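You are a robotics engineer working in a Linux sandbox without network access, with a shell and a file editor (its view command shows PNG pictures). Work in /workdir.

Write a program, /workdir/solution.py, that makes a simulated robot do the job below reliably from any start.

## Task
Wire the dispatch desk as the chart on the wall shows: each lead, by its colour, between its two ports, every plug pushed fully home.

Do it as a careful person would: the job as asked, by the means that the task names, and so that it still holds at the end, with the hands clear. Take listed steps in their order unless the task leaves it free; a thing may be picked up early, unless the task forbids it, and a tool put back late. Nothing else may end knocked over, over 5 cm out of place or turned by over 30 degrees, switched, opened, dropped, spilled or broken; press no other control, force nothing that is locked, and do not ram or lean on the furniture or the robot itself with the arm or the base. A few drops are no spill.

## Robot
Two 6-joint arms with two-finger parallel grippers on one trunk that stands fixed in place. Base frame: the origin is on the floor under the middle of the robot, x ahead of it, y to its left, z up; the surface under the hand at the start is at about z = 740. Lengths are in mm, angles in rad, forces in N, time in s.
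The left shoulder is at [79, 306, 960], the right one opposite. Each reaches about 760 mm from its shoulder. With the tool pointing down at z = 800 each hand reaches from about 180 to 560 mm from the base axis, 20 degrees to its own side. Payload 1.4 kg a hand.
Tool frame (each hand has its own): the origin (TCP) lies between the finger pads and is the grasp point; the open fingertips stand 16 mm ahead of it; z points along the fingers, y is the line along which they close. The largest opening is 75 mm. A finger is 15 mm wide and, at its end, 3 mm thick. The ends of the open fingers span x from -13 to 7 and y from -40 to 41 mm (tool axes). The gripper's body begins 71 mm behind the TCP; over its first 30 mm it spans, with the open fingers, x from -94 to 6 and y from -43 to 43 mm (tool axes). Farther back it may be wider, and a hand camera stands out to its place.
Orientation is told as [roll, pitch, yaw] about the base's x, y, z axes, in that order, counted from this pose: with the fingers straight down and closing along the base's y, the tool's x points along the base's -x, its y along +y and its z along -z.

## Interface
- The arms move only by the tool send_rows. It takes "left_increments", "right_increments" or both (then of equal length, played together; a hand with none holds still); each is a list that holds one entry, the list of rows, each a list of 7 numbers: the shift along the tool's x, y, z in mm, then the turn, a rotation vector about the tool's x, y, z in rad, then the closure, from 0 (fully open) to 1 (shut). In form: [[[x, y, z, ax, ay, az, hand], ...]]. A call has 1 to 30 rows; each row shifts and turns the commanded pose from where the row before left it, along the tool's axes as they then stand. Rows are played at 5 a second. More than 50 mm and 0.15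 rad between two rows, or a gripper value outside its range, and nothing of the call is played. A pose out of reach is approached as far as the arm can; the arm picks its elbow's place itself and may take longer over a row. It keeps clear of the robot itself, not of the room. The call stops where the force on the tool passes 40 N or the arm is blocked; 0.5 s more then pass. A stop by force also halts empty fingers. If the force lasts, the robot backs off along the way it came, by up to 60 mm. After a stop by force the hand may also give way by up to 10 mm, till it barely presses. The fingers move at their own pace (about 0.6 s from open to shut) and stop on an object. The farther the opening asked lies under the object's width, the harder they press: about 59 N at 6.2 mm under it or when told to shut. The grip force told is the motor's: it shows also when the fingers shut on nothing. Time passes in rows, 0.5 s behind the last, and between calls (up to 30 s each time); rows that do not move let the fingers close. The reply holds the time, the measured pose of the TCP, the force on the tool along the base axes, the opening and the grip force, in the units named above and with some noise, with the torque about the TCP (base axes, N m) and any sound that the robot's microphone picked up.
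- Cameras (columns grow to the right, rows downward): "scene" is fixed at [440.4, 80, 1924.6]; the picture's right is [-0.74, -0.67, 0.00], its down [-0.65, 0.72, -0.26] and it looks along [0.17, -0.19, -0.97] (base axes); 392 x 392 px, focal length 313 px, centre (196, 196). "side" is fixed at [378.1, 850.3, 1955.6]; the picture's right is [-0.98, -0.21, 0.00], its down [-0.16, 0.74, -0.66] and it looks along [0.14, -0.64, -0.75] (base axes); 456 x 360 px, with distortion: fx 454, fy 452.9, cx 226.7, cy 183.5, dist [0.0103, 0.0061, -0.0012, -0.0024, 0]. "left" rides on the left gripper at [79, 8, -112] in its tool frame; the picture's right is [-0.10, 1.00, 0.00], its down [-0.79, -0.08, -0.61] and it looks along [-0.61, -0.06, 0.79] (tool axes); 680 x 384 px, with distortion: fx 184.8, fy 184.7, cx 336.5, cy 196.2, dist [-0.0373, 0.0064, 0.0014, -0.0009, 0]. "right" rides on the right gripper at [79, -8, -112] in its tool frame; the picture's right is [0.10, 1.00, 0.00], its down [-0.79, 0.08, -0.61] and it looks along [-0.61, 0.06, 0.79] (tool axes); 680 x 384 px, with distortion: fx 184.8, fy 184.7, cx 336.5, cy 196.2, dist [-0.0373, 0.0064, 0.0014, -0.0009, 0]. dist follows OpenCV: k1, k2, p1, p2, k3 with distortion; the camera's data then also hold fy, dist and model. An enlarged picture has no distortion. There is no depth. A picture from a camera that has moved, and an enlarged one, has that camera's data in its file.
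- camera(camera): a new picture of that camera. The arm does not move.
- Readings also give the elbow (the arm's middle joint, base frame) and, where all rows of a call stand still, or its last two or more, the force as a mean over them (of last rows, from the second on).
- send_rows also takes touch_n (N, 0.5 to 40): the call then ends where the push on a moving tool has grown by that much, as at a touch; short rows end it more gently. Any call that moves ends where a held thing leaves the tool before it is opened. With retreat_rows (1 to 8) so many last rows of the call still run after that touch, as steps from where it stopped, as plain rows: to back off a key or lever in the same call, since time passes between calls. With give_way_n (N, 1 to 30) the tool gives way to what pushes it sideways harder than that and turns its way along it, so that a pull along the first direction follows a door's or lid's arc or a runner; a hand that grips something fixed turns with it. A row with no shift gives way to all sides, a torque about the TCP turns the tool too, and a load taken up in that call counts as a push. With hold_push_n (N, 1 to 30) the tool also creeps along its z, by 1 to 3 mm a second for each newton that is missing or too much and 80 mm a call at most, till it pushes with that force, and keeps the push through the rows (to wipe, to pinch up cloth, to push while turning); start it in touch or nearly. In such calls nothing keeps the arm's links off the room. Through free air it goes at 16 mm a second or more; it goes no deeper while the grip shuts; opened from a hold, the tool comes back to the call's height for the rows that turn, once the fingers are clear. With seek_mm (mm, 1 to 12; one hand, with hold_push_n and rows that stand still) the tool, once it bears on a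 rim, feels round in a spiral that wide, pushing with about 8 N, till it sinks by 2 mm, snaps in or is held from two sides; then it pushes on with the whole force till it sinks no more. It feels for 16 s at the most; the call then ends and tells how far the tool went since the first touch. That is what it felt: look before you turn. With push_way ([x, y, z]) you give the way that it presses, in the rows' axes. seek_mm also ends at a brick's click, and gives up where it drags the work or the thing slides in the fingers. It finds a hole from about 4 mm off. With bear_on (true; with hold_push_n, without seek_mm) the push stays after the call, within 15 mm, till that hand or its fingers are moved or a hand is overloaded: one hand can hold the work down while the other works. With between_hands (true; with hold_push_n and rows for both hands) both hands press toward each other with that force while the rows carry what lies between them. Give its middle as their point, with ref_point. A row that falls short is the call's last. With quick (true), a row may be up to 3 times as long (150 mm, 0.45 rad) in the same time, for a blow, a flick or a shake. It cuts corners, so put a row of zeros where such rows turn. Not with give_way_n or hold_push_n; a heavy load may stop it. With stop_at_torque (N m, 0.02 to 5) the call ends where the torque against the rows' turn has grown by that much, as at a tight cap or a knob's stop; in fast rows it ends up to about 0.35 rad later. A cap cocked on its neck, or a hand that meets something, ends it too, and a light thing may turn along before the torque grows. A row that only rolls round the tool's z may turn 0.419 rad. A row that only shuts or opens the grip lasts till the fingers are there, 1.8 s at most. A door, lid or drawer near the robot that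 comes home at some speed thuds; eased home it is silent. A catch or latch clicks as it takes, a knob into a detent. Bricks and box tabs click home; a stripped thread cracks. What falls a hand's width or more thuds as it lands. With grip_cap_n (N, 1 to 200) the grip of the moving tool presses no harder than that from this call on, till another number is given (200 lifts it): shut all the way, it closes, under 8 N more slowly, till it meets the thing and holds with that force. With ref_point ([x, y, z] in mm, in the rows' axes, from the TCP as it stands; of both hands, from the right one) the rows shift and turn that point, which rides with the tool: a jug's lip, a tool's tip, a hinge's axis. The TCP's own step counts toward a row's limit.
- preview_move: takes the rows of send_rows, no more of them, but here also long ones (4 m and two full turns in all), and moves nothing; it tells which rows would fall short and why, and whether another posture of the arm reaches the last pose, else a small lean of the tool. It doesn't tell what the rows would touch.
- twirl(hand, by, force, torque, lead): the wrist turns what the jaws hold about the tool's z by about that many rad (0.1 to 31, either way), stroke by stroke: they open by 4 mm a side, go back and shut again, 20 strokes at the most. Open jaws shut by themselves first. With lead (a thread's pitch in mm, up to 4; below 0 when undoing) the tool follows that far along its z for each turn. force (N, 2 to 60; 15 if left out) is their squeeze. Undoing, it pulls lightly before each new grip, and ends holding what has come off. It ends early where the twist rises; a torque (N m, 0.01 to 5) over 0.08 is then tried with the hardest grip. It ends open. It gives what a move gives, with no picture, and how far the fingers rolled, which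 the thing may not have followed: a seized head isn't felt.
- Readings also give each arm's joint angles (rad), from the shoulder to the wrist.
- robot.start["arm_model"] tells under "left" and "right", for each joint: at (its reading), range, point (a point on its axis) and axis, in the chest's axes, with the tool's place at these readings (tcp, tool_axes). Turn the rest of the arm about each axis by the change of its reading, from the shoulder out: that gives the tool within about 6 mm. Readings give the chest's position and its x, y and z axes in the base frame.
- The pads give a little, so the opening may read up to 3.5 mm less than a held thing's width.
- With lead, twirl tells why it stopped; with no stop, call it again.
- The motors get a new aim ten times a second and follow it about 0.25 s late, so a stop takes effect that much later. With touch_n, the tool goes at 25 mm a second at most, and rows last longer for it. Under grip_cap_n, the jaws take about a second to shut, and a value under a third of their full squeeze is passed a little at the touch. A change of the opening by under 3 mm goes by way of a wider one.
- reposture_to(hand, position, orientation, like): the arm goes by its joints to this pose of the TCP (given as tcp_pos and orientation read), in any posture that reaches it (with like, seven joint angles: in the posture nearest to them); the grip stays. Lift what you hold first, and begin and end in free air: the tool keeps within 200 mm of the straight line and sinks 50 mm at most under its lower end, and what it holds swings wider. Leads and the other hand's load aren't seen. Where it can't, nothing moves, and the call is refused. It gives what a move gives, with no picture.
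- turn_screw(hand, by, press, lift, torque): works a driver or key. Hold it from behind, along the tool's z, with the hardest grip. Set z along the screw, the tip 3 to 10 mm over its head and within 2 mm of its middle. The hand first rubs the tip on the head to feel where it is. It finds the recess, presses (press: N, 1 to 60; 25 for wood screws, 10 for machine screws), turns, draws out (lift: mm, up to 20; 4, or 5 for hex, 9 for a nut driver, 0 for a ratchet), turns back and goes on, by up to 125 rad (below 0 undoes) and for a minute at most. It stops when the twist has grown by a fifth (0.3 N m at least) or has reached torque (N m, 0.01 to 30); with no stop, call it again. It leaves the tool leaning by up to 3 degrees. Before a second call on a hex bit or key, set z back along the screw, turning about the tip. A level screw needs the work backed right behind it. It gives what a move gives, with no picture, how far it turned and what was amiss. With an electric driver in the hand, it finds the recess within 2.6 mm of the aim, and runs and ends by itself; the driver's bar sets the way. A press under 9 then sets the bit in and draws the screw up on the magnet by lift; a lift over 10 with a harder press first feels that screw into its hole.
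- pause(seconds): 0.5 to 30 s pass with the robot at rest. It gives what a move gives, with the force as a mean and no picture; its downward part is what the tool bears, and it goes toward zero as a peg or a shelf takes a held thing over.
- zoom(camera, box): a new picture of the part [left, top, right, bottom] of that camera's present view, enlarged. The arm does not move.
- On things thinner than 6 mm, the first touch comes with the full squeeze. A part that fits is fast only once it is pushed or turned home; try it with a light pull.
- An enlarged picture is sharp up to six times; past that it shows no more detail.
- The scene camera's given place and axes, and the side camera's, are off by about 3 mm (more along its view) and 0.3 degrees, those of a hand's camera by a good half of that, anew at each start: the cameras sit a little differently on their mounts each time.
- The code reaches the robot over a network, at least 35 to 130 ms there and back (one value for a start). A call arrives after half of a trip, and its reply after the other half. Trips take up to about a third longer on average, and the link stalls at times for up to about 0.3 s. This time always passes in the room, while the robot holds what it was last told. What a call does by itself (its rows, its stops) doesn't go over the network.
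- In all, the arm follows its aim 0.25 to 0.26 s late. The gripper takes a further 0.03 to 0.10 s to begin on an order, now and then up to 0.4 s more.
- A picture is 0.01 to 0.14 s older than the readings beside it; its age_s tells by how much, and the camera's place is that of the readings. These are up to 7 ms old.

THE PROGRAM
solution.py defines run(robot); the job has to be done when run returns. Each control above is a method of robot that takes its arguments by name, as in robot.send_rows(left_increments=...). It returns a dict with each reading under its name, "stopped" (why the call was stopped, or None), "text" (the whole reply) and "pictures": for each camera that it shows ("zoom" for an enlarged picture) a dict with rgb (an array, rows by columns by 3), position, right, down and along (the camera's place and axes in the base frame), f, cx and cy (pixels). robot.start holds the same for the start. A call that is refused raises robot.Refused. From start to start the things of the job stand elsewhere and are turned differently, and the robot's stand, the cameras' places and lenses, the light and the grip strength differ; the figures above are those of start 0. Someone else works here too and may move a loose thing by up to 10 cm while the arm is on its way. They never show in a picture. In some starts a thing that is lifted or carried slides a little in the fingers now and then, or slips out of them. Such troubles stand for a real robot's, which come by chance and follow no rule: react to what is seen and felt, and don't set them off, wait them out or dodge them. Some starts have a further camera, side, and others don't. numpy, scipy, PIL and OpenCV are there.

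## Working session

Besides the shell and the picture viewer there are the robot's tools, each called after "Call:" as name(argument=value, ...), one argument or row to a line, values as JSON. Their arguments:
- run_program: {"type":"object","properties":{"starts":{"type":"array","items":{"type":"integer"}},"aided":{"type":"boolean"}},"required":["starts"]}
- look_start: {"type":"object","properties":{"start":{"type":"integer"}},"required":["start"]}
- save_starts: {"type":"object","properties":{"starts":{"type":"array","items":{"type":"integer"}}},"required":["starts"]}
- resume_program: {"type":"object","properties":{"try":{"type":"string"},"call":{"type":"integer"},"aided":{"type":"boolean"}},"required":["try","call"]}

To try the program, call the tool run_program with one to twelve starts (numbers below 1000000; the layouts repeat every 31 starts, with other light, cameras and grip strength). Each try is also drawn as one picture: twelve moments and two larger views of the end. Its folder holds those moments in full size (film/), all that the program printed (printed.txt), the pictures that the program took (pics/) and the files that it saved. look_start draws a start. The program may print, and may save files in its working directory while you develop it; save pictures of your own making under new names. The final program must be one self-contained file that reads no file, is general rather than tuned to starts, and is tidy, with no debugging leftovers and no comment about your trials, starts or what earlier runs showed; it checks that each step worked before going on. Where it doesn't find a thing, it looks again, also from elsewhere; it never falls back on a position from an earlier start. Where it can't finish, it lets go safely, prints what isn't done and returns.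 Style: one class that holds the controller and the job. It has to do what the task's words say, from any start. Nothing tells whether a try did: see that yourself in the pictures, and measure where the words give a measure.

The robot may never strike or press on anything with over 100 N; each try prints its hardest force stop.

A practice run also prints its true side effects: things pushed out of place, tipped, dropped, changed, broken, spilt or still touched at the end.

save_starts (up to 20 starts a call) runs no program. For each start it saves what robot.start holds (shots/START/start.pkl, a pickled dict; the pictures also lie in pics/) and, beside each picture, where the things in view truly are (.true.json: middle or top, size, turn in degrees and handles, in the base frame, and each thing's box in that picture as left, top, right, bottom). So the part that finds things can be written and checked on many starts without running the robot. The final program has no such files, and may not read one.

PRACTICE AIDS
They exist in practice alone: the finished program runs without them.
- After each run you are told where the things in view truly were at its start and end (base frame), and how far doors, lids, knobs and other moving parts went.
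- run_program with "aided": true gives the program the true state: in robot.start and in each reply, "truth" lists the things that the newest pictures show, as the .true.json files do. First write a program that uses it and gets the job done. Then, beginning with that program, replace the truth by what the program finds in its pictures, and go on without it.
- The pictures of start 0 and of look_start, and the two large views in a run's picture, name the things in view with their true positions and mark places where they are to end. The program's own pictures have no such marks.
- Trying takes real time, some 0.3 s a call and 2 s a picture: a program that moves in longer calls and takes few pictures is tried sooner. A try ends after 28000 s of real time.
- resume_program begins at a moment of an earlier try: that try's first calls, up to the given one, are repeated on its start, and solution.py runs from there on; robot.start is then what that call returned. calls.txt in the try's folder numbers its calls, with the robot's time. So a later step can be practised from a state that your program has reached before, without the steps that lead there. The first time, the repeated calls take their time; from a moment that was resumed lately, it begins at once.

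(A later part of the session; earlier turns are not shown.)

```bash
cd /workdir && cat src/a_geom.py src/b_faces.py
```

```text
"""Wires the dispatch desk: finds each plug, carries it to its port and pushes it home."""

import re
from functools import lru_cache
from itertools import product
from types import SimpleNamespace as Record

import cv2
import numpy as np
from scipy import ndimage
from scipy.spatial.transform import Rotation

DESK = 740.0
HANDS = ("left", "right")
UP = np.array([0.0, 0.0, 1.0])
TOOL_DOWN = np.diag([-1.0, 1.0, -1.0])


# ------------------------------------------------------------------------------ poses and cameras

def pose(rotation=None, place=(0, 0, 0)):
    """A rigid pose as a 4 x 4 matrix."""
    result = np.eye(4)
    if rotation is not None:
        result[:3, :3] = rotation
    result[:3, 3] = place
    return result


def inverse(frame):
    return pose(frame[:3, :3].T, -frame[:3, :3].T @ frame[:3, 3])


def apply(frame, points):
    return np.asarray(points, float) @ frame[:3, :3].T + frame[:3, 3]


def turn(vector):
    return cv2.Rodrigues(np.asarray(vector, float))[0]


def turn_vector(rotation):
    return Rotation.from_matrix(rotation).as_rotvec()


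def about(axis, degrees):
    return turn(np.eye(3)["xyz".index(axis)] * np.radians(degrees))


def wrap(degrees):
    return (degrees + 180.0) % 360.0 - 180.0


def heading(frame):
    """The direction of a frame's x axis seen from above, in degrees."""
    return np.degrees(np.arctan2(frame[1, 0], frame[0, 0]))


def flat(x, y, yaw, z=DESK):
    return pose(about("z", yaw), (x, y, z))


def shifted(frame, shift):
    return pose(frame[:3, :3], frame[:3, 3] + shift)


def nudged(frame, twist):
    """The frame shifted and turned about its own origin, both along the outer axes."""
    return pose(turn(twist[3:]) @ frame[:3, :3], frame[:3, 3] + twist[:3])


def twist_between(start, goal):
    return np.r_[goal[:3, 3] - start[:3, 3], turn_vector(goal[:3, :3] @ start[:3, :3].T)]


def spread(millimetres, degrees):
    """Standard deviations of a twist."""
    return np.r_[np.ones(3) * millimetres, np.ones(3) * np.radians(degrees)]


def camera_pose(picture):
    axes = np.column_stack([picture["right"], picture["down"], picture["along"]])
    return pose(Rotation.from_matrix(axes).as_matrix(), picture["position"])


def project(picture, points):
    """Pixel coordinates (array indices) of points given in the camera's frame."""
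    depth = np.maximum(points[..., 2], 1.0)
    x, y = points[..., 0] / depth, points[..., 1] / depth
    if "dist" in picture:
        k1, k2, p1, p2, k3 = picture["dist"]
        r2 = np.minimum(x * x + y * y, 9.0)
        gain = 1 + r2 * (k1 + r2 * (k2 + r2 * k3))
        x, y = (x * gain + 2 * p1 * x * y + p2 * (r2 + 2 * x * x),
                y * gain + p1 * (r2 + 2 * y * y) + 2 * p2 * x * y)
    return np.stack([picture["cx"] - 0.5 + picture["f"] * x,
                     picture["cy"] - 0.5 + picture.get("fy", picture["f"]) * y], -1)


def in_picture(picture, pixels, margin=1.0):
    rows, columns = picture["rgb"].shape[:2]
    return ((pixels >= margin) & (pixels <= np.array([columns, rows]) - 1 - margin)).all(-1)


def sample(image, pixels, interpolation=cv2.INTER_LINEAR):
    """The image's values at a two-dimensional array of pixel coordinates."""
    pixels = np.clip(pixels, -9, 9999).astype(np.float32)
    return cv2.remap(image, pixels[..., 0], pixels[..., 1], interpolation,
                     borderMode=cv2.BORDER_REPLICATE)


def blur(image, sigma):
    return cv2.GaussianBlur(image, (0, 0), sigma)


def solve(residual, start, steps, rounds=6, robust=0):
    """Gauss-Newton; the first `robust` residuals count less where they are large.

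    Returns the solution and its information matrix.
    """
    x = np.array(start, float)
    for _ in range(rounds):
        error = residual(x)
        slopes = np.column_stack([(residual(x + step) - error) / step.sum()
                                  for step in np.diag(steps)])
        weight = np.ones(len(error))
        weight[:robust] = 1 / (1 + (error[:robust] / 2) ** 2)
        information = slopes.T @ (weight[:, None] * slopes)
        x -= np.linalg.solve(information, slopes.T @ (weight * error))
    return x, information


# ----------------------------------------------------------------------------- the devices' fronts
# A device's frame lies on the desk under the middle of its front, with x pointing into the device.
# A port is (label, distance to the right of the middle, kind of plug). Greys are those of the
# front, its lettering and its vents.

DEVICES = {
    "printer": Record(size=(180, 125, 136), level=40.0, vents=14, vent_from=-47.0,
                      greys=(222, 35, 150), ports=(("USB", -31.0, "usb_c"), ("24 V", 29.0, "barrel"))),
    "power": Record(size=(110, 140, 78), level=40.0, vents=16, vent_from=-52.5,
                    greys=(118, 210, 78), ports=(("24 V", -46.0, "barrel"), ("12 V", -1.0, "barrel"),
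                                                 ("NET", 44.0, "net"))),
    "computer": Record(size=(150, 180, 72), level=40.0, vents=0, vent_from=0.0,
                       greys=(50, 210, 50), ports=(("NET", -65.5, "net"), ("12 V", -22.5, "barrel"),
                                                   ("USB 1", 20.5, "usb_a"), ("USB 2", 63.5, "usb_a"))),
    "scale": Record(size=(160, 126, 79), level=40.0, vents=14, vent_from=-45.0,
                    greys=(85, 210, 55), ports=(("USB", -1.0, "usb_c"),)),
}
HOLES = {"usb_a": (13.3, 5.5), "usb_c": (9.6, 3.6), "net": (12.8, 9.0), "barrel": (6.5, 6.5)}
LABEL_WIDTHS = {"USB": 27.3, "24 V": 27.7, "12 V": 27.3, "NET": 27.2, "USB 1": 33.9, "USB 2": 33.7}
LABEL_RISE, VENT_DROP, VENT_PITCH = 17.8, 27.0, 7.0
GLYPHS = {  # the advance and the outlines of each letter, in hundredths of the type size
    " ": (27.8,),
    "U": (72.2, "66,67 53,67 53,21 47,12 41,9 30,10 24,16 22,24 22,67 9,67 9,19 12,11 18,4 33,-1 "
                "45,0 56,4 62,10 67,23"),
    "S": (66.7, "20,66 13,62 8,56 7,47 9,40 18,33 43,26 48,21 48,16 44,11 38,9 24,10 15,18 5,17 "
                "5,13 12,4 20,1 38,-1 49,2 54,5 60,12 61,22 58,29 49,36 24,43 21,46 20,51 25,57 "
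                "36,58 43,55 47,50 58,51 58,56 53,63 46,66 32,68"),
    "B": (72.2, "6,67 6,0 44,0 52,2 59,6 64,16 64,25 59,31 52,36 60,44 61,53 58,60 53,64 45,67",
          "19,30 46,29 51,24 51,17 48,12 42,10 19,10", "19,56 41,56 46,53 47,46 45,42 40,40 19,40"),
    "N": (72.2, "5,68 5,0 17,0 17,51 46,0 63,0 63,68 51,68 51,17 22,68"),
    "E": (66.7, "5,68 5,0 61,0 61,10 19,10 19,29 56,29 56,40 19,40 19,58 59,58 59,68"),
    "T": (61.1, "1,68 1,57 23,57 23,0 37,0 37,57 59,57 59,68"),
    "V": (66.7, "-1,67 24,0 38,0 62,67 48,67 31,14 14,67"),
    "1": (55.6, "23,67 7,56 7,46 23,55 23,9 6,9 6,0 52,0 52,9 37,9 37,67"),
    "2": (55.6, "14,65 6,58 4,49 16,48 20,56 29,58 34,54 36,47 31,40 7,16 3,9 3,0 50,0 50,10 "
                "19,10 23,16 47,39 50,49 47,59 41,65 34,68 21,68"),
    "4": (55.6, "31,67 2,25 2,14 32,14 32,0 45,0 45,14 54,14 54,23 45,23 45,67", "32,53 32,23 12,23"),
}
SHEET = (-110.0, 85.0, 220, 100)  # left, top, width and height of a front's drawing


def label_outlines(text):
    """For each letter of a label its outlines in mm, the label being centred on the origin."""
    letters, pen = [], 0.0
    for letter in text:
        advance, *outlines = GLYPHS[letter]
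        if outlines:
            letters.append([np.array([point.split(",") for point in outline.split()], float)
                            + (pen, -33.5) for outline in outlines])
        pen += advance
    left, right = letters[0][0][:, 0].min(), letters[-1][0][:, 0].max()
    size = LABEL_WIDTHS[text] / (right - left)
    return [[(outline - ((left + right) / 2, 0)) * size for outline in letter] for letter in letters]


def box_outline(x, z, width, height):
    return np.array([[-1, -1], [1, -1], [1, 1], [-1, 1]]) * (width / 2, height / 2) + (x, z)


@lru_cache(maxsize=None)
def front_drawing(name, density):
    """A grey drawing of a device's front, and its marks as rows (right, up, half sizes)."""
    device, fine = DEVICES[name], 12
    ground, ink, vent = device.greys
    sheet = np.full((SHEET[3] * fine, SHEET[2] * fine), ground, np.uint8)
    marks = []

    def draw(outlines, grey):
        cv2.fillPoly(sheet, [np.int32(np.round(((outline - SHEET[:2]) * (fine, -fine) - 0.5) * 16))
                             for outline in outlines], grey, shift=4)

    def mark(outline, margin):
        low, high = outline.min(0), outline.max(0)
        marks.append([*(low + high) / 2, *((high - low) / 2 + margin)])

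    angles = np.linspace(0, 2 * np.pi, 33)
    circle = np.column_stack([np.cos(angles), np.sin(angles)]) / 2
    for label, x, kind in device.ports:
        for letter in label_outlines(label):
            letter = [outline + (x, device.level + LABEL_RISE) for outline in letter]
            draw(letter, ink)
            mark(letter[0], 1.2)
        for rim, grey in ((1.3, 180), (0.0, 50)):
            size = np.add(HOLES[kind], rim)
            hole = (circle * size + (x, device.level) if kind == "barrel"
                    else box_outline(x, device.level, *size))
            draw([hole], grey)
        mark(hole, 2.2)
    for index in range(device.vents):
        slot = box_outline(device.vent_from + VENT_PITCH * index, device.level - VENT_DROP, 3.1, 10.1)
        draw([slot], vent)
        mark(slot, 2.0)
    size = (round(SHEET[2] * density), round(SHEET[3] * density))
    return cv2.resize(sheet.astype(np.float32), size, interpolation=cv2.INTER_AREA), np.array(marks)


def on_front(right, up):
    """Points of a front in the device's frame."""
    return np.stack([np.zeros_like(right), -right, up], -1)


def front_view(picture, device_in_camera, density, margins=(0, 0)):
    """The picture laid flat on a device's front, to match its drawing, and where that is valid."""
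    across, down = ((np.arange(round((size + 2 * margin) * density)) + 0.5) / density - margin
                    for size, margin in zip(SHEET[2:], margins))
    pixels = project(picture, apply(device_in_camera,
                                    on_front(*np.meshgrid(SHEET[0] + across, SHEET[1] - down))))
    grey = picture["rgb"] @ np.full(3, 1 / 3, np.float32)
    return sample(grey, pixels, cv2.INTER_CUBIC), in_picture(picture, pixels)


def pixel_size(picture, device_in_camera):
    """How many mm of a front one pixel covers, across and up."""
    pixels = project(picture, apply(device_in_camera, [[0, 0, 40], [0, 1, 40], [0, 0, 41]]))
    return 1 / np.maximum(np.linalg.norm(pixels[1:] - pixels[0], axis=1), 1e-3)


def detail(image):
    return np.tanh((blur(image, 1.0) - blur(image, 3.0)) / 8)


@lru_cache(maxsize=None)
def front_pattern(name):
    """The marked part of a front's drawing: its corner, its detail and how much each pixel counts."""
    drawing, marks = front_drawing(name, 1)
    left, bottom = np.int32(((marks[:, :2] - marks[:, 2:]).min(0) - 3 - SHEET[:2]) * (1, -1))
    right, top = np.int32(((marks[:, :2] + marks[:, 2:]).max(0) + 2 - SHEET[:2]) * (1, -1))
    weight = np.ones_like(drawing)
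    weight[int(SHEET[1] - DEVICES[name].level + VENT_DROP / 3):] = 0.15
    return left, top, detail(drawing)[top:bottom, left:right], weight[top:bottom, left:right]


def find_fronts(picture, names, planes, reach):
    """Slides fronts across and up by `reach` mm in each plane (a device's pose in the camera).

    Returns the best score and pose of each.
    """
    best = {name: (-1.0, planes[0]) for name in names}
    for plane in planes:
        seen, valid = front_view(picture, plane, 1, reach)
        seen = detail(seen) * valid
        for name in names:
            left, top, wanted, weight = front_pattern(name)
            window = seen[top:, left:][:len(wanted) + 2 * reach[1], :wanted.shape[1] + 2 * reach[0]]
            energy = cv2.matchTemplate(window ** 2, weight, cv2.TM_CCORR) + (weight * wanted ** 2).sum()
            scores = 2 * cv2.matchTemplate(window, weight * wanted, cv2.TM_CCORR) / energy
            _, score, _, (column, row) = cv2.minMaxLoc(scores)
            if score > best[name][0]:
                best[name] = (score, plane @ pose(None, (0, reach[0] - column, reach[1] - row)))
    return best


def peak_offset(before, at, after):
    return 0.5 * (before - after) / np.minimum(before - 2 * at + after, -1e-9)


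def match_marks(picture, name, device_in_camera, reach=3.0):
    """Finds a front's marks near where a pose puts them.

    Returns their places in the device's frame, their pixels and the pixels' uncertainty.
    """
    coarse = pixel_size(picture, device_in_camera)
    density = 4 if coarse.min() < 0.5 else 2
    drawing, marks = front_drawing(name, density)
    seen, valid = front_view(picture, device_in_camera, density)
    soft = np.hypot(np.minimum(coarse, 3.0) * density * 0.8, 0.8)
    drawing, seen = cv2.GaussianBlur(drawing, (0, 0), soft[0], sigmaY=soft[1]), blur(seen, 0.8)
    span = int(np.ceil(reach * density))
    found = []
    for right, up, half_width, half_height in marks:
        left, stop = np.int32((right - SHEET[0] + np.array([-1, 1]) * half_width) * density + 0.5)
        top, bottom = np.int32((SHEET[1] - up + np.array([-1, 1]) * half_height) * density + 0.5)
        if not valid[top:bottom, left:stop].all():
            continue
        patch = drawing[top:bottom, left:stop]
        window = seen[top - span:bottom + span, left - span:stop + span]
        scores = cv2.matchTemplate(window, patch, cv2.TM_CCOEFF_NORMED)
        _, score, _, (column, row) = cv2.minMaxLoc(scores)
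        contrast = window[row:row + patch.shape[0], column:column + patch.shape[1]].std() / patch.std()
        if score > 0.85 and contrast > 0.25 and 0 < column < 2 * span and 0 < row < 2 * span:
            across = column - span + peak_offset(*scores[row, column - 1:column + 2])
            down = row - span + peak_offset(*scores[row - 1:row + 2, column])
            found.append([right, up, right + across / density, up - down / density, score])
    found = np.reshape(found, (-1, 5))
    pixels = project(picture, apply(device_in_camera, on_front(found[:, 2], found[:, 3])))
    doubt = np.hypot(0.15, 0.07 / coarse.mean()) * (1 + 12 * (1 - found[:, 4]))
    return on_front(found[:, 0], found[:, 1]), pixels, doubt


def front_marks(picture, name, device_in_camera):
    """The marks of a front that lies near a guess, matched again as its fitted pose improves."""
    def residual(twist):
        seen = project(picture, apply(nudged(device_in_camera, twist), places))
        return np.r_[((seen - pixels) / doubt[:, None]).ravel(), twist / spread(6, 2)]

    for reach in (3.0, 3.0, 1.5):
        places, pixels, doubt = match_marks(picture, name, device_in_camera, reach)
        if len(places) < 2:
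            break
        twist = solve(residual, np.zeros(6), spread(0.01, 0.01), 8, 2 * len(places))[0]
        device_in_camera = nudged(device_in_camera, twist)
    return Record(places=places, pixels=pixels, doubt=doubt, pose=device_in_camera,
                  distinct=(places[:, 2] > DEVICES[name].level - VENT_DROP).sum())
```

```bash
cd /workdir && cat src/c_arm.py src/d_plugs.py
```

```text
# ---------------------------------------------------------------------------------------- the arm
# Joint angles here: base yaw, three pitches counted from straight up, wrist yaw, wrist roll.

STIFFNESS = np.array([80.0, 80.0, 80.0, 10.0, 10.0, 10.0]) * 1000  # N mm per rad
FRICTION = np.array([4.0, 8.0, 8.0, 7.0, 7.0, 6.0]) / 1000  # rad that a joint trails its aim
MID_POSTURE = np.array([0.0, 0.5, 1.7, 0.4, 0.0, 0.0])


def build_arm(model, chest):
    """Link lengths and joint limits from the robot's description of an arm."""
    joints = [0, 1, 3, 4, 5, 6]
    points, axes = np.array(model["point"])[joints] + chest, np.array(model["axis"])[joints]
    tool = pose(Rotation.from_matrix(np.array(model["tool_axes"]).T).as_matrix(),
                np.add(model["tcp"], chest))
    wrist = points[5] + axes[5] * ((points[4] - points[5]) @ axes[5])
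    base = np.r_[points[0, :2], points[1, 2]]
    chain = np.array([base, points[1], points[2], points[3], wrist])
    arm = Record(base=base, links=np.linalg.norm(np.diff(chain, axis=0), axis=1),
                 wrist=apply(inverse(tool), wrist))
    angles = joint_angles(arm, tool)
    signs = np.sign((arm_chain(arm, angles)[1] * axes).sum(1))
    room = np.array(model["range"])[joints] - np.array(model["at"])[joints, None]
    arm.limits = angles[:, None] + np.sort(room * signs[:, None], axis=1)
    return arm


def arm_chain(arm, angles):
    """The tool's pose, the joints' axes and a point on each axis."""
    frame, place = turn(UP * angles[0]), arm.base
    axes, points = [UP], [place]
    place = place + frame[:, 0] * arm.links[0]
    for angle, length in zip(angles[1:4], arm.links[1:]):
        axes.append(frame[:, 1])
        points.append(place)
        frame = frame @ turn((0, angle, 0))
        place = place + frame[:, 2] * length
    axes.append(frame[:, 0])
    frame = frame @ turn((angles[4], 0, 0)) @ turn((0, 0, angles[5]))
    return (pose(frame, place - frame @ arm.wrist), np.array(axes + [frame[:, 2]]),
            np.array(points + [place, place]))


def joint_angles(arm, tool):
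    """Inverse kinematics with the elbow up; out of reach, the elbow comes out straight."""
    wrist = apply(tool, arm.wrist) - arm.base
    yaw = np.arctan2(wrist[1], wrist[0])
    local = turn(-UP * yaw) @ tool[:3, :3]
    pitch = np.arctan2(local[0, 2], local[2, 2]) % (2 * np.pi)
    offset, upper, fore, short = arm.links
    out = np.hypot(*wrist[:2]) - offset - short * np.sin(pitch)
    up = wrist[2] - short * np.cos(pitch)
    elbow = np.arccos(np.clip((out ** 2 + up ** 2 - upper ** 2 - fore ** 2) / (2 * upper * fore), -1, 1))
    shoulder = np.arctan2(out, up) - np.arctan2(fore * np.sin(elbow), upper + fore * np.cos(elbow))
    return np.array([yaw, shoulder, elbow, pitch - shoulder - elbow,
                     -np.arcsin(np.clip(local[1, 2], -1, 1)), np.arctan2(local[1, 0], local[1, 1])])


def joint_torques(arm, angles, force, point=(0, 0, 0)):
    """The torques (N mm) with which a point of the tool exerts a force."""
    tool, axes, points = arm_chain(arm, angles)
    return np.cross(axes, apply(tool, point) - points) @ force


def joint_errors(arm, angles, errors):
    """How far the joints stand from their readings: by offset, by gain and by the arm's weight."""
    tool, axes, points = arm_chain(arm, angles)
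    masses = ((points[1:3].mean(0), 1.2, 2), (points[2:4].mean(0), 0.9, 3), (points[4], 0.5, 4),
              (apply(tool, (-40, 0, -110)), 1.0, 6))
    load = np.zeros(6)
    for place, mass, carriers in masses:
        lever = (place - points[:carriers]) * mass * 9.81e-3
        load[:carriers] += lever[:, 0] * axes[:carriers, 1] - lever[:, 1] * axes[:carriers, 0]
    return errors[:6] + errors[6:12] * (angles - MID_POSTURE) + errors[12:18] * load


def joint_room(arm, angles):
    """How far (rad) a posture is from the nearest joint limit or a stretched elbow."""
    return min((angles - arm.limits[:, 0]).min(), (arm.limits[:, 1] - angles).min(), (angles[2] - 0.3) / 2)


def leaning(place, yaw, lean):
    """A pose of the tool with the fingers pointing down and `lean` degrees ahead."""
    return pose(about("z", yaw) @ about("y", -lean) @ TOOL_DOWN, place)


def corners(*ranges):
    return np.stack(np.meshgrid(*ranges), -1).reshape(-1, 3).astype(float)


FINGERTIP = np.array([[7.0, 0.0, 16.7], [-6.0, 0.0, 16.7]])
BEAM = (np.eye(4), (-200, -435, 0), (172, 435, 876))  # where the robot keeps its hands out


@lru_cache(maxsize=None)
def hand_shape(opening):
    """Points on the fingers, the gripper's body, the wrist and the camera, in the tool's frame."""
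    fingers = [corners((7, -6 - 0.9 * back), np.array([-1, 1]) * (opening / 2 + 3 + 0.28 * back), 16.7 - back)
               for back in (0, 12, 25, 45, 65, 87)]
    return np.vstack(fingers + [corners((-94, -44, 6), (-47, 0, 47), (-71, -117)),
                                corners((-80, -8), (-36, 36), (-160, -205)),
                                corners((35, 65, 88), (-20, 20), (-102, -138))])


def clearance(points, boxes):
    """The least distance from any of the points to any box, given as (frame, low, high)."""
    least = np.inf
    for frame, low, high in boxes:
        local = apply(inverse(frame), points)
        beyond = np.maximum(low - local, local - high)
        least = min(least, (np.linalg.norm(np.maximum(beyond, 0), axis=1)
                            + np.minimum(beyond.max(1), 0)).min())
    return least


# -------------------------------------------------------------------------------------- the plugs
# A plug's frame lies in the middle of its shoulder, with x pointing out through its metal tip.

PLUGS = {"usb_a": Record(width=17.0, height=10.0, tip=(9.0, 12.0, 4.5)),
         "usb_c": Record(width=14.0, height=10.0, tip=(6.5, 8.3, 2.6)),
         "net": Record(width=14.0, height=12.0, tip=(13.0, 11.7, 8.0)),
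         "barrel": Record(width=12.0, height=12.0, tip=(9.5, 5.5, 5.5))}
BODY, TAIL = 28.0, 38.0  # from the shoulder to the end of the body, and to the start of the cable
MAP_LEVEL = DESK + 5.5
DESK_COLOUR = np.array([0.93, 0.855, 0.735], np.float32)  # with a white plug as 1


def ramp(values, zero, one):
    return np.clip((values - zero) / (one - zero), 0, 1)


def desk_colour(rgb):
    """The colour of the bare desk in a picture that shows much of it."""
    pixels = rgb[::3, ::3].reshape(-1, 3).astype(np.float32) + 1
    tints = np.log(pixels[:, ::2] / pixels[:, 1:2])
    likely = pixels[:, 1] > 0.6 * np.percentile(pixels[:, 1], 85)
    middle = np.log(DESK_COLOUR[::2] / DESK_COLOUR[1]) - (0.0, 0.05)
    for radius in (0.25, 0.12, 0.08, 0.06):
        near = likely & (np.linalg.norm(tints - middle, axis=1) < radius)
        if near.sum() < 50:
            return None
        middle = np.median(tints[near], axis=0)
    return np.median(pixels[near], axis=0)


def likeness(balanced, colour):
    """How much each pixel looks like a lead of this colour, from 0 to 1."""
    red, green, blue = np.moveaxis(balanced, -1, 0)
    if colour == "red":
        return ramp((red - np.maximum(green, blue)) / (red + 0.08), 0.3, 0.5)
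    if colour == "green":
        return ramp((green - np.maximum(red, blue)) / (green + 0.08), 0.08, 0.28)
    if colour == "yellow":
        return (ramp((green - blue) / (green + 0.08), 0.33, 0.53)
                * ramp(red / (green + 0.01), 0.8, 1.0) * ramp(green / (red + 0.01), 0.5, 0.65))
    if colour == "white":
        return (ramp(np.abs(red - blue + 0.01) / (red + 0.05), 0.16, 0.08) * ramp(green, 0.35, 0.55)
                * ramp(np.abs(2 * green - red - blue) / (green + 0.05), 0.3, 0.2))
    return ramp(balanced.max(-1), 0.5, 0.26)


@lru_cache(maxsize=None)
def plug_parts(kind):
    """Points whose convex hulls are a plug's body, its strain relief, its tip and its cable's start."""
    def section(x, width, height, round_):
        angles = np.linspace(0, 2 * np.pi, 40, endpoint=False)
        outline = (np.column_stack([np.cos(angles), np.sin(angles)]) * (width / 2, height / 2)
                   if round_ else box_outline(0, 0, width, height))
        return np.column_stack([np.full(len(outline), x), outline])

    plug, round_, edge = PLUGS[kind], kind == "barrel", 1.2
    body = []
    for angle in np.radians([0, 30, 60, 90]):
        along, inset = edge * (1 - np.cos(angle)), 2 * edge * (1 - np.sin(angle))
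        body += [section(x, plug.width - inset, plug.height - inset, round_)
                 for x in (-along, along - BODY)]
    if not round_:
        ball = np.array([turn(UP * yaw) @ (np.cos(pitch), 0, np.sin(pitch))
                         for yaw in np.radians(range(0, 360, 30))
                         for pitch in np.radians(range(-90, 91, 30))])
        corners = np.vstack([section(x, plug.width - 2 * edge, plug.height - 2 * edge, False)
                             for x in (-edge, edge - BODY)])
        body = [corner + edge * ball for corner in corners]
    return (np.vstack(body),
            np.vstack([section(-BODY, 7.6, 7.6, True), section(-TAIL, 5.6, 5.6, True)]),
            np.vstack([section(x, *plug.tip[1:], round_) for x in (0, plug.tip[0] - 1)]),
            np.vstack([section(-TAIL, 4.5, 4.5, True), section(-TAIL - 14, 8, 8, True)]))


def plug_outline(picture, kind, plug_in_camera, spacing=1.0):
    """Points of a plug on its outline as seen, with their outward normals in the picture."""
    parts = plug_parts(kind)
    flats = [project(picture, apply(plug_in_camera, part)).astype(np.float32) for part in parts]
    hulls = [cv2.convexHull(pixels, returnPoints=False)[:, 0] for pixels in flats]
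    scale = picture["f"] / max(plug_in_camera[2, 3], 30.0)
    hiding = (0, 1, 3) if inverse(plug_in_camera)[0, 3] < 0 else (0, 1, 2, 3)
    places, normals = [], []
    for index in (0, 1):
        ring = np.r_[hulls[index], hulls[index][0]]
        sides = np.diff(flats[index][ring], axis=0)
        lengths = np.linalg.norm(sides, axis=1) + 1e-6
        run = np.r_[0, np.cumsum(lengths)]
        at = np.arange(0, run[-1], max(spacing * scale, run[-1] / 200))
        side = np.searchsorted(run, at, "right") - 1
        points = np.column_stack([np.interp(at, run, values) for values in parts[index][ring].T])
        free = [all(cv2.pointPolygonTest(flats[other][hulls[other]], tuple(pixel), True) < -0.2 * scale
                    for other in hiding if other != index)
                for pixel in project(picture, apply(plug_in_camera, points))]
        places.append(points[free])
        normals.append((sides[side, ::-1] * (1, -1) / lengths[side, None])[free])
    return np.vstack(places), np.vstack(normals), scale


def prepared(picture, camera, colour, desk):
    """What the plug finders need of a picture, for one colour."""
    balanced = blur(picture["rgb"].astype(np.float32), 0.6) * (DESK_COLOUR / desk)
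    return Record(picture=picture, camera=camera, balanced=balanced, like=likeness(balanced, colour))


def seen_at(view, image, points):
    """One of a view's images at a two-dimensional array of points; zero where they are out of sight."""
    local = apply(inverse(view.camera), points)
    pixels = project(view.picture, local)
    values = sample(image, pixels)
    values[~in_picture(view.picture, pixels) | (local[..., 2] < 40)] = 0
    return values


def grid(*ranges):
    """All shifts within (reach, step) along x, y and z."""
    return corners(*[np.arange(-int(reach / step), int(reach / step) + 1) * step for reach, step in ranges])


def search_plug(view, kind, guesses, shifts, count=1):
    """Tries each guess of a plug's pose with all shifts; returns the best as (score, pose).

    The score tells how much more the colour shows within the outline than around it.
    """
    results = []
    for guess in guesses:
        local = inverse(view.camera) @ guess
        places, normals, scale = plug_outline(view.picture, kind, local, 2.0)
        pixels = project(view.picture, apply(local, places) + (shifts @ view.camera[:3, :3])[:, None])
        scores = np.mean([sample(view.like, pixels - step * normals)
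                          - sample(view.like, pixels + step * normals)
                          for step in (max(0.7 * scale, 1.2), max(1.8 * scale, 2.0))], axis=(0, 2))
        results.append((scores.max(), shifted(guess, shifts[scores.argmax()])))
    return sorted(results, key=lambda result: -result[0])[:count]


def outline_edges(view, kind, plug, reach):
    """Finds the edges within `reach` mm of a plug's outline."""
    local = inverse(view.camera) @ plug
    places, normals, scale = plug_outline(view.picture, kind, local)
    pixels = project(view.picture, apply(local, places))
    step = max(0.5, 0.08 * scale)
    gap, span = int(round(max(1.5, 0.45 * scale) / step)), int(max(2.0, reach * scale) / step)
    across = np.arange(-span - gap, span + gap + 1) * step
    lines = [pixels[:, None] + across[:, None] * normals[:, None]
             + part * scale * (normals[:, ::-1] * (1, -1))[:, None] for part in (-0.3, 0, 0.3)]
    shades = np.mean([sample(view.balanced, line) for line in lines], axis=0)
    likes = np.mean([sample(view.like, line) for line in lines], axis=0)
    dim, light = np.sqrt(shades + 0.02) * 1.5, shades ** 2
    strength, slope = (np.linalg.norm(ndimage.gaussian_filter1d(values, 1.3, axis=1, order=1), axis=2)[:, gap:-gap]
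                       for values in (dim, light))
    border = likes[:, :-2 * gap] * (1.25 - likes[:, 2 * gap:])
    rows, best = np.arange(len(places)), (strength * border)[:, 1:-1].argmax(1) + 1
    for _ in range(3):
        best = np.clip(best + np.argmax([slope[rows, best + k] for k in (-1, 0, 1)], axis=0) - 1,
                       1, 2 * span - 1)
    offset = best - span + np.clip(peak_offset(*[slope[rows, best + k] for k in (-1, 0, 1)]), -1, 1)
    contrast = np.linalg.norm(dim[rows, best] - dim[rows, best + 2 * gap], axis=1) + 1e-6
    doubt = np.hypot(0.3, 0.08 * scale) * (1 + 0.05 / contrast) / np.sqrt(border[rows, best] + 1e-3)
    wanted = in_picture(view.picture, pixels, 3)
    good = wanted & (border[rows, best] > 0.14) & (contrast > 0.05)
    return Record(places=places[good], normals=normals[good], doubt=doubt[good], wanted=places[wanted],
                  pixels=(pixels + normals * (offset * step)[:, None])[good])


def fit_plug(view, kind, prior, deviations):
    """Fits a plug's pose to its edges; `deviations` bound it around `prior`, in the plug's axes.

    The fit's quality is the share of the outline that lies on edges, the front end counting more.
    """
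    def placed(twist):
        return prior @ middle @ pose(turn(twist[3:]), twist[:3]) @ inverse(middle)

    def misfit(twist):
        seen = project(view.picture, apply(inverse(view.camera) @ placed(twist), edges.places))
        return ((seen - edges.pixels) * edges.normals).sum(1) / edges.doubt

    middle, twist = pose(None, (-BODY / 2, 0, 0)), np.zeros(6)
    for reach in (2.0, 1.2, 0.7):
        edges = outline_edges(view, kind, placed(twist), reach)
        if len(edges.places) < 12:
            return Record(kind=kind, pose=prior, quality=0.0)
        twist = solve(lambda x: np.r_[misfit(x), x / deviations], twist, spread(0.01, 0.01), 5,
                      len(edges.places))[0]
    agreed = edges.places[np.abs(misfit(twist)) < 2.5]
    front = (agreed[:, 0] > -2).sum() / max((edges.wanted[:, 0] > -2).sum(), 3)
    return Record(kind=kind, pose=placed(twist),
                  quality=0.75 * len(agreed) / len(edges.wanted) + 0.25 * front
                  - 0.004 * np.sum((twist / deviations) ** 2))


def turned(middle, yaw, pitch=0.0, roll=0.0):
    """The pose of a plug by the middle of its body; a pitch above zero dips the tip."""
    return pose(about("z", yaw) @ about("y", pitch) @ about("x", roll), middle) @ pose(None, (BODY / 2, 0, 0))


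def lying(kind, place, yaw, pitch=0.0, roll=0.0):
    """The pose of a plug that rests on the desk with the middle of its body over a place."""
    plug = turned((*place[:2], DESK), yaw, pitch, roll)
    return shifted(plug, UP * (DESK - apply(plug, np.vstack(plug_parts(kind)[:3]))[:, 2].min()))


def middle_of(plug):
    return apply(plug, (-BODY / 2, 0, 0))


def attitude(plug):
    """A plug's yaw, pitch and roll in degrees; both ways up count as the same."""
    yaw, pitch, roll = Rotation.from_matrix(plug[:3, :3]).as_euler("ZYX", degrees=True)
    return yaw, pitch, wrap(2 * roll) / 2


def desk_points(low, high):
    """A millimetre grid at the height of a lying plug's middle, indexed by x and y."""
    x, y = np.meshgrid(np.arange(low[0], high[0]), np.arange(low[1], high[1]), indexing="ij")
    return np.stack([x, y, np.full(x.shape, MAP_LEVEL)], -1)


def cast(camera, points):
    """The desk points that lie behind these points, as a camera sees them."""
    rays = points - camera[:3, 3]
    return camera[:3, 3] + rays * (MAP_LEVEL - camera[2, 3]) / rays[:, 2:]


def outline_score(view, kind, plug):
    return search_plug(view, kind, [plug], np.zeros((1, 3)))[0][0]


def fit_lying(view, kind, guesses, shifts, count=3):
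    """The best fit of a lying plug near some guesses; its merit is 1 where all of it shows."""
    rays = np.array([[(-TAIL - run * np.cos(bend), run * np.sin(bend), -1) for run in (3, 7, 11, 15)]
                     for bend in np.linspace(-0.5, 0.5, 9)])
    best = Record(kind=kind, pose=guesses[0], merit=0.0)
    for score, guess in search_plug(view, kind, guesses, shifts, count):
        if score > 0.25:
            fit = fit_plug(view, kind, guess, spread([6, 6, 3], [6, 4, 10]))
            level = turned(middle_of(fit.pose), *attitude(fit.pose)[:2])
            fit.merit = (0.45 * outline_score(view, kind, fit.pose) + 0.35 * fit.quality
                         + 0.2 * seen_at(view, view.like, apply(level, rays)).mean(1).max())
            best = max(best, fit, key=lambda each: each.merit)
    return best


def fit_tilted(view, level_fit):
    """The better of a level fit and the best fit of that plug tipped or rolled."""
    if not 0 < level_fit.merit < 0.96:
        return level_fit
    kind, middle = level_fit.kind, middle_of(level_fit.pose)
    rolls = (0,) if kind == "barrel" else (0, 22, -22, 45, -45, 68, -68, 90)
    guesses = [lying(kind, middle, heading(level_fit.pose) + yaw, pitch, roll)
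               for yaw, pitch, roll in product((-6, 0, 6), (-8, 0, 9, 18), rolls)]
    fit = fit_lying(view, kind, guesses, grid((14, 1.0), (14, 1.0), (0, 1)), 6)
    return fit if fit.merit > level_fit.merit + 0.02 else level_fit


def find_lying(view, kind, points, allowed):
    """The plugs of a view's colour that lie on the allowed part of a grid of desk points."""
    thick = blur(seen_at(view, view.like, points) * allowed, 3.5)
    blobs = blur(thick, 2) - blur(thick, 12)
    peaks = np.argwhere((blobs == ndimage.maximum_filter(blobs, 17)) & (blobs > 0.2) & (thick > 0.52))
    fits = [fit_lying(view, kind, [lying(kind, points[tuple(peak)], yaw) for yaw in range(0, 360, 12)],
                      grid((10, 1.25), (10, 1.25), (0, 1)))
            for peak in sorted(peaks, key=lambda at: -blobs[tuple(at)])[:6]]
    return [fit for fit in fits if fit.merit > 0.58]


@lru_cache(maxsize=None)
def body_rim(kind):
    """Points round the section of a plug's body, with their outward normals."""
    plug = PLUGS[kind]
    radius = plug.width / 2 if kind == "barrel" else 1.2
    angles = np.linspace(0, 2 * np.pi, 64, endpoint=False)
    ways = np.column_stack([0 * angles, np.cos(angles) * plug.width, np.sin(angles) * plug.height]) / 2
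    ways /= np.maximum(np.abs(np.cos(angles)), np.abs(np.sin(angles)))[:, None]
    reach = np.array([0, plug.width / 2 - radius, plug.height / 2 - radius])
    core = np.clip(ways, -reach, reach)
    normals = (ways - core) / np.linalg.norm(ways - core, axis=1, keepdims=True)
    return core + radius * normals, normals


def rim_scores(view, plug, places, normals, shifts):
    """For each shift of a plug, in its own axes, how well these rim points lie on edges of its colour."""
    def beside(image, way):
        return [seen_at(view, image, apply(plug, places + side * way + shifts[:, None])) for side in (-1, 1)]

    across, along = (np.linalg.norm(np.subtract(*beside(view.shades, 0.3 * way)), axis=2)
                     for way in (normals, np.cross(normals, (1, 0, 0))))
    inside, outside = beside(view.like, 0.7 * normals)
    return np.mean((across - along) / (across + along + 0.15) * (0.6 + 0.4 * inside) + 0.4 * (inside - outside), 1)


def rear_faces(view, kind, prior):
    """The likeliest poses of a held plug's rear face, at different heights, each with its score."""
    places, normals = body_rim(kind)
    beside_cable, shifts = np.abs(places[:, 1]) > 3, grid((6, 3), (1.5, 0.3), (9, 0.3))
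    rolls = np.array([0] if kind == "barrel" else [0, 6, -6, 12, -12])
    faces = [prior @ pose(about("x", roll), (0.8 - BODY, 0, 0)) for roll in rolls]
    scores = (np.array([rim_scores(view, face, places[beside_cable], normals[beside_cable], shifts) for face in faces])
              - np.linalg.norm(shifts[:, :2] / (50, 20), axis=1) - np.abs(rolls[:, None]) / 150)
    found = []
    for _ in range(4):
        face, shift = np.unravel_index(scores.argmax(), scores.shape)
        found.append((scores.max(), faces[face] @ pose(None, shifts[shift])))
        scores[:, np.abs(shifts[:, 2] - shifts[shift, 2]) < 1.7] = -1
    return found


def fit_held(view, kind, prior):
    """Finds a plug between the fingers: its place by its rear face, its pitch by its front edge."""
    (places, normals), size, length = body_rim(kind), PLUGS[kind], BODY - 1.6
    view.shades = np.log(blur(view.balanced, view.picture["f"] / 1000) + 0.05)
    top = (normals[:, 2] > 0.7) & (np.abs(places[:, 1]) < size.width / 2 - 1.8)
    shifts, fits = grid((0, 1), (0.6, 0.3), (13, 0.15)), []
    beyond = corners(0, range(-3, 4), np.arange(1, 6) + size.height / 2) + shifts[:, None]
    for rear, face in rear_faces(view, kind, prior):
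        eye, ahead = apply(inverse(face), view.camera[:3, 3]), face @ pose(None, (length, 0, 0))
        top_shown = shifts[:, 2] - length * (eye[2] - size.height / 2) / eye[0]
        front = (rim_scores(view, ahead, places[top], normals[top], shifts) - 0.25 * (top_shown < 1.5) - (top_shown < -1)
                 - 0.3 * seen_at(view, view.like, apply(ahead, beyond)).mean(1))
        slid = (inverse(prior) @ face)[2, 3] + shifts[:, 2] / 3
        scores = front + rear - np.linalg.norm(shifts / (1, 10, 45), axis=1) - np.abs(slid) / 25
        _, left, up = shifts[scores.argmax()] / length
        fits.append(Record(pose=face @ pose(turn((0, -up, left))) @ pose(None, (BODY - 0.8, 0, 0)),
                           score=scores.max(), rear=rear, front=front[scores.argmax()]))
    return max(fits, key=lambda fit: fit.score)


def find_cable(like, points):
    """Places along the thin lines in a map of one colour, with the lines' directions in degrees."""
    xx, xy, yy = (ndimage.gaussian_filter(like, 2.5, order) for order in ((2, 0), (1, 1), (0, 2)))
    ridge = np.hypot(xx - yy, 2 * xy) - xx - yy
    on = (ridge > 0.08) & (ridge > 0.93 * ndimage.maximum_filter(ridge, 5)) & (blur(like, 4) < 0.5)
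    return points[on], np.degrees(np.arctan2(2 * xy, xx - yy)[on] / 2)


def same_plug(one, other):
    along, across = np.abs(about("z", -heading(one)) @ (middle_of(other) - middle_of(one)))[:2]
    return along < 24 and across < 9


def grasp_on(height, yaw, lean, at):
    """The tool's pose on a plug: fingertips level with its underside, `at` mm behind the shoulder."""
    tool = leaning((0, 0, 0), yaw, lean)
    tips = apply(tool, FINGERTIP)
    touch = np.average(tips, axis=0, weights=np.exp(-tips[:, 2] / 5))
    return shifted(tool, (-at - touch[0], 0, -height / 2 - tips[:, 2].min()))
```

```bash
cd /workdir && cat src/m_core.py
```

```text
# ------------------------------------------------------------------------ the controller and the job

CHART = {"green": (("printer", "USB"), ("computer", "USB 1")),
         "red": (("printer", "24 V"), ("power", "24 V")),
         "black": (("power", "12 V"), ("computer", "12 V")),
         "yellow": (("power", "NET"), ("computer", "NET")),
         "white": (("computer", "USB 2"), ("scale", "USB"))}
LEAN = 40.0  # degrees by which the fingers lean ahead, to stay clear of a front while plugging
GRIP_AT = 19.0  # mm behind its shoulder at which a plug is gripped for that
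HOVER = 45.0  # mm above a grasp from where the hand takes a last look
PAD_GIVE = 1.1  # mm by which the opening reads less than a held plug's width
FLEX = 0.3  # mm by which the readings run ahead of the plug for each newton of push

ARM_DOUBT = np.radians([2.5] * 6 + [0.8] * 6 + [0.05, 0.1, 0.15, 0.3, 0.3, 0.3])
ARM_SAG = np.radians([0, 0.2, 0.25, 0.35, 0.2, 0])
MOUNT_DOUBT = spread(1.8, 0.2)
SLACK_DOUBT = spread(1.0, 0.3)
SCENE_DOUBT = np.array([7.0, 7.0])
DEVICE_DOUBT = np.array([60.0, 60.0, 15.0])


class DeskWiring:
    """The controller and the job.

    One Kalman filter holds what the cameras tell: each arm's joint errors, each camera's seat
    on its mount, the slack left over at the present pose, and where the devices stand.
    A step that does not work out raises RuntimeError, and the job goes on from a new look.
    """

    def __init__(self, robot):
        self.robot = robot
        self.readings = robot.start
        self.heard = set()
        self.state, self.doubt = np.zeros(0), np.zeros((0, 0))
        self.hands = [self.add_hand(name) for name in HANDS]
        self.devices = {name: self.add_unknowns(np.zeros(3), DEVICE_DOUBT) for name in DEVICES}
        self.scene = self.add_unknowns(np.zeros(2), SCENE_DOUBT)
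        self.known, self.sought, self.registered = set(), set(DEVICES), False
        self.ports = [Record(colour=colour, device=device, label=label, across=across, kind=kind,
                             filled=False, inspected=False, plug_seen=None, rolls=0)
                      for colour, ends in CHART.items() for device, wanted in ends
                      for label, across, kind in DEVICES[device].ports if label == wanted]
        self.desk = None
        self.desk_colours = {}
        self.setbacks = dict.fromkeys(CHART, 0)
        self.failed_grasps = []
        self.in_doubt = []

    # ---- the filter

    def add_unknowns(self, values, deviations):
        part = np.arange(len(values)) + len(self.state)
        self.state = np.r_[self.state, values]
        self.doubt = np.pad(self.doubt, (0, len(values)))
        self.doubt[part, part] = np.square(deviations)
        return part

    def add_hand(self, name):
        start = self.robot.start
        hand = Record(name=name, side=1 if name == "left" else -1, lens=start["pictures"][name],
                      arm=build_arm(start["arm_model"][name], np.array(start["chest position"])),
                      errors=self.add_unknowns(np.r_[np.zeros(12), ARM_SAG], ARM_DOUBT),
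                      mount=self.add_unknowns(np.zeros(6), MOUNT_DOUBT),
                      slack=self.add_unknowns(np.zeros(6), SLACK_DOUBT),
                      opening=40.0, plug=None, parked=False)
        hand.aim = self.read_tool(hand)
        hand.camera = inverse(hand.aim) @ camera_pose(hand.lens)
        return hand

    def read_tool(self, hand):
        rotation = Rotation.from_euler("xyz", self.readings[f"{hand.name}_orientation"]).as_matrix()
        return pose(rotation @ TOOL_DOWN, self.readings[f"{hand.name}_tcp_pos"])

    def read_angles(self, hand):
        return joint_angles(hand.arm, self.read_tool(hand))

    def tool(self, hand, state=None):
        """Where the tool truly is."""
        state = self.state if state is None else state
        angles = self.read_angles(hand)
        angles = angles + joint_errors(hand.arm, angles, state[hand.errors])
        return nudged(arm_chain(hand.arm, angles)[0], state[hand.slack])

    def angles_for(self, hand, tool):
        """The joint readings at which the tool truly has this pose."""
        true = joint_angles(hand.arm, nudged(tool, -self.state[hand.slack]))
        angles = true
        for _ in range(3):
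            angles = true - joint_errors(hand.arm, angles, self.state[hand.errors])
        return angles

    def camera_on_tool(self, hand, state=None):
        return nudged(hand.camera, (self.state if state is None else state)[hand.mount])

    def camera(self, hand, state=None):
        return self.tool(hand, state) @ self.camera_on_tool(hand, state)

    def device(self, name, state=None):
        return flat(*(self.state if state is None else state)[self.devices[name]])

    def revised(self, parts, residual):
        """The filter's state and doubt after a measurement whose residual depends on some parts."""
        used = np.concatenate(parts)
        root = np.linalg.cholesky(self.doubt[np.ix_(used, used)])
        gain = np.linalg.solve(root, self.doubt[used]).T
        count = len(residual(self.state))
        step, information = solve(lambda x: np.r_[residual(self.state + gain @ x), x],
                                  np.zeros(len(used)), np.full(len(used), 1e-3), 3)
        step, information = solve(lambda x: np.r_[residual(self.state + gain @ x), x],
                                  step, np.full(len(used), 1e-3), 3, count)
        shrink = np.eye(len(used)) - np.linalg.inv(information)
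        return self.state + gain @ step, self.doubt - gain @ shrink @ gain.T, step @ step

    def loosen(self, part, deviations):
        self.doubt[part, part] += np.square(deviations)

    def age_slack(self, hand, moved):
        """The slack known at one pose tells less the farther the hand has gone."""
        keep = np.exp(-(np.linalg.norm(moved / spread(150, 40)) + 0.01))
        self.state[hand.slack] *= keep
        self.doubt[hand.slack] *= keep
        self.doubt[:, hand.slack] *= keep
        self.loosen(hand.slack, SLACK_DOUBT * np.sqrt(1 - keep ** 2))

    # ---- sounds and pictures

    def listen(self, reply):
        self.heard.update(re.findall(r"\b(snap|pop)\b", reply["text"]))
        return reply

    def enlarged(self, name, pixel, factor):
        size = np.array(self.robot.start["pictures"][name]["rgb"].shape[1::-1])
        half = size / np.clip(factor, 1.2, 6.0) / 2
        middle = np.clip(pixel, half, size - half)
        box = [int(round(edge)) for edge in (*(middle - half), *(middle + half))]
        return self.listen(self.robot.zoom(camera=name, box=box))["pictures"]["zoom"]

    def close_view(self, hand, point, width):
        """An enlarged picture that shows about `width` mm around a point."""
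        local = apply(inverse(self.camera(hand)), point)
        factor = hand.lens["rgb"].shape[1] * local[2] / (hand.lens["f"] * width)
        return self.enlarged(hand.name, project(hand.lens, local), factor)

    def view(self, name, picture, camera, colour):
        """A picture prepared for finding one colour, with the desk as the measure of its light."""
        desk = desk_colour(picture["rgb"])
        if desk is not None:
            self.desk_colours[name] = desk
        return prepared(picture, camera, colour, self.desk_colours.get(name, DESK_COLOUR * 200))

    def absorb(self, hand, picture, name, marks):
        """Updates the filter from a front's marks, unless it cannot explain them."""
        def residual(state):
            seen = apply(inverse(self.camera(hand, state)) @ self.device(name, state), marks.places)
            return ((project(picture, seen) - marks.pixels) / marks.doubt[:, None]).ravel()

        state, doubt, surprise = self.revised([hand.errors, hand.mount, hand.slack,
                                               self.devices[name]], residual)
        if surprise > 45 or np.median(np.abs(residual(state))) > 1.6:
            return False
        self.state, self.doubt = state, doubt
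        return True

    def discover(self, hand, picture, names):
        """Looks for the fronts of these devices anywhere in a picture; returns those found."""
        camera = self.camera(hand)
        planes = [inverse(camera) @ flat(camera[0, 3] + distance, camera[1, 3], yaw)
                  for distance in np.geomspace(150, 440, 21) for yaw in range(-25, 26, 5)]
        found = []
        for name, (score, guess) in find_fronts(picture, names, planes, (260, 50)).items():
            marks = front_marks(picture, name, guess)
            if score > 0.42 and marks.distinct >= 4:
                seen, part = self.camera(hand) @ marks.pose, self.devices[name]
                before = self.state.copy(), self.doubt.copy()
                self.state[part] = *seen[:2, 3], heading(seen)
                self.doubt[part] = self.doubt[:, part] = 0
                self.loosen(part, DEVICE_DOUBT)
                if self.absorb(hand, picture, name, marks):
                    found.append(name)
                else:
                    self.state, self.doubt = before
        self.known.update(found)
        self.sought.difference_update(found)
        return found

    def track(self, hand, picture, fresh=None):
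        """Updates the filter from the known fronts in a picture; returns those that it showed.

        The front named as `fresh` has just been measured, so that its vents alone will do.
        """
        shown = []
        for name in sorted(self.known, key=lambda name: np.linalg.norm(
                self.device(name)[:3, 3] - self.tool(hand)[:3, 3])):
            guess = inverse(self.camera(hand)) @ self.device(name)
            places = apply(guess, on_front(*front_drawing(name, 1)[1][:, :2].T))
            if (inverse(guess)[0, 3] > -30 or pixel_size(picture, guess).max() > 2.0
                    or (in_picture(picture, project(picture, places)) & (places[:, 2] > 40)).sum() < 3):
                continue
            marks = front_marks(picture, name, guess)
            sure = name == fresh and len(marks.places) >= 6
            if marks.distinct < 4 and not sure:
                guess = find_fronts(picture, [name], [guess], (25, 25))[name][1]
                marks = max(marks, front_marks(picture, name, guess), key=lambda found: found.distinct)
            if (sure or marks.distinct >= 3) and self.absorb(hand, picture, name, marks):
                shown.append(name)
        return shown

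    # ---- motion

    def play(self, hand, postures):
        """Sends a hand through commanded postures; returns whether all were played."""
        hand.parked = False
        for first in range(0, len(postures), 30):
            rows = []
            for angles in postures[first:first + 30]:
                step = inverse(hand.aim) @ arm_chain(hand.arm, angles)[0]
                shift, spin = step[:3, 3].round(1), turn_vector(step[:3, :3]).round(3)
                rows.append([*map(float, shift), *map(float, spin), float(1 - hand.opening / 75)])
                hand.aim = hand.aim @ pose(turn(spin), shift)
            before = self.read_tool(hand)
            self.readings = self.listen(self.robot.send_rows(**{f"{hand.name}_increments": [rows]}))
            self.age_slack(hand, twist_between(before, self.read_tool(hand)))
            if self.readings["stopped"] or "out of reach" in self.readings["text"]:
                hand.aim = self.read_tool(hand)
                return False
        return True

    def ramp_to(self, hand, start, goal, pace):
        """Postures from one to another, the tool going `pace` mm a row at most."""
        twist = twist_between(arm_chain(hand.arm, start)[0], arm_chain(hand.arm, goal)[0])
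        count = int(max(np.linalg.norm(twist[:3]) / pace,
                        np.linalg.norm(twist[3:]) / min(0.13, pace / 150))) + 1
        return list(np.linspace(start, goal, count + 1)[1:])

    def command(self, hand, angles, pace=8.0):
        return self.play(hand, self.ramp_to(hand, joint_angles(hand.arm, hand.aim), angles, pace) + [angles])

    def tension(self, hand):
        return joint_angles(hand.arm, hand.aim) - self.read_angles(hand)

    def steer(self, hand, goal, pace=8.0):
        """A short step to a true pose, keeping the tension that carries the joints' friction."""
        played = self.command(hand, self.angles_for(hand, goal) + self.tension(hand), pace)
        self.check_hold(hand)
        if not played:
            raise RuntimeError(f"the {hand.name} arm was stopped")

    def grip(self, hand, opening):
        """Sets the fingers and returns the opening that they came to."""
        hand.opening = opening
        self.play(hand, [joint_angles(hand.arm, hand.aim)] * 4)
        return self.readings[f"{hand.name}_opening"]

    def port_pose(self, port):
        """The pose of a plug that is home in this port."""
        return self.device(port.device) @ pose(None, (0, -port.across, DEVICES[port.device].level))

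    def obstacles(self):
        """The devices and the plugs in them, as boxes."""
        boxes = []
        for name in sorted(self.known):
            depth, width, height = DEVICES[name].size
            boxes.append((self.device(name), (0, -width / 2, 0), (depth, width / 2, height)))
        return boxes + [(self.port_pose(port), (-TAIL - 2, -9, -6), (0, 9, 6))
                        for port in self.ports if port.filled]

    def room(self, hand, tool):
        """How far (rad) the arm is from its limits with the tool at this pose; 100 mm count as 1."""
        room = joint_room(hand.arm, joint_angles(hand.arm, tool))
        if room < -0.14:
            return room
        angles = self.angles_for(hand, tool)
        return min(joint_room(hand.arm, angles),
                   clearance(apply(arm_chain(hand.arm, angles)[0], hand_shape(16)), [BEAM]) / 100)

    def path(self, hand, stops):
        """Postures along straight lines between true poses, the wrist turning as its joints allow."""
        low, high = hand.arm.limits.T + [[0.02], [-0.02]]
        low[2] = 0.3
        ends = [np.clip(self.angles_for(hand, stop), low, high) for stop in stops]
        postures = []
        for first, last in zip(ends, ends[1:]):
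            start, goal = (arm_chain(hand.arm, angles)[0][:3, 3] for angles in (first, last))
            count = int(max(np.linalg.norm(goal - start) / 24, np.abs(last - first).max() / 0.1)) + 1
            for part in np.arange(1, count + 1) / count:
                rotation = arm_chain(hand.arm, first + (last - first) * part)[0][:3, :3]
                postures.append(np.clip(joint_angles(hand.arm, pose(rotation, start + (goal - start) * part)),
                                        low, high))
        return postures

    def free_space(self, hand, postures):
        """The hand's least distance from any obstacle over some postures."""
        def swept(all_angles):
            return np.vstack([apply(arm_chain(hand.arm, angles)[0], shape) for angles in all_angles])

        shape = hand_shape(round(max(hand.opening, 16)))
        if hand.plug:
            shape = np.vstack([shape, apply(self.held(hand), corners((13, -TAIL), (-8, 8), -6))])
        true = [angles + joint_errors(hand.arm, angles, self.state[hand.errors]) for angles in postures]
        return min(clearance(swept(true), self.obstacles()), 3 * clearance(swept(postures), [BEAM]))

    def travel(self, hand, goal, lowest=80.0):
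        """Takes the tool to a true pose, `lowest` mm over the desk or as much higher as it must."""
        start = self.tool(hand)
        needed = min(15.0, self.free_space(hand, [self.read_angles(hand), self.angles_for(hand, goal)]) - 3)
        routes = []
        for height in DESK + lowest + np.array([0, 35, 80, 135, 190]):
            over = [shifted(end, UP * max(0, height - end[2, 3])) for end in (start, goal)]
            route = self.path(hand, [start, *over, goal])
            routes.append((self.free_space(hand, route), route))
            if routes[-1][0] >= needed:
                break
        postures = [joint_angles(hand.arm, hand.aim)]
        for angles in max(routes, key=lambda each: round(each[0]))[1]:
            if np.abs(angles - postures[-1]).max() > 0.004:
                postures += self.ramp_to(hand, postures[-1], angles, 30.0 if hand.plug else 45.0)
        played = self.play(hand, postures[1:] + postures[-1:])
        miss = twist_between(hand.aim, self.read_tool(hand))
        if not played or np.linalg.norm(miss[:3]) > 25:
            hand.aim = self.read_tool(hand)
            self.check_hold(hand)
            raise RuntimeError(f"the {hand.name} arm did not get where it was sent")
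        hand.aim = nudged(hand.aim, 0.25 * miss)
        self.check_hold(hand)

    def park(self):
        """Takes both hands out of the view from above."""
        for hand in self.hands:
            if not hand.parked:
                self.travel(hand, leaning((235, 470 * hand.side, 1000), 40 * hand.side, 0))
                hand.parked = True

    def held(self, hand):
        """The held plug's pose in the tool's frame."""
        return self.camera_on_tool(hand) @ hand.plug.in_camera

    def check_hold(self, hand):
        if hand.plug and self.readings[f"{hand.name}_opening"] < hand.plug.least_opening:
            colour, hand.plug = hand.plug.colour, None
            raise RuntimeError(f"the {colour} plug slipped out of the fingers")
```

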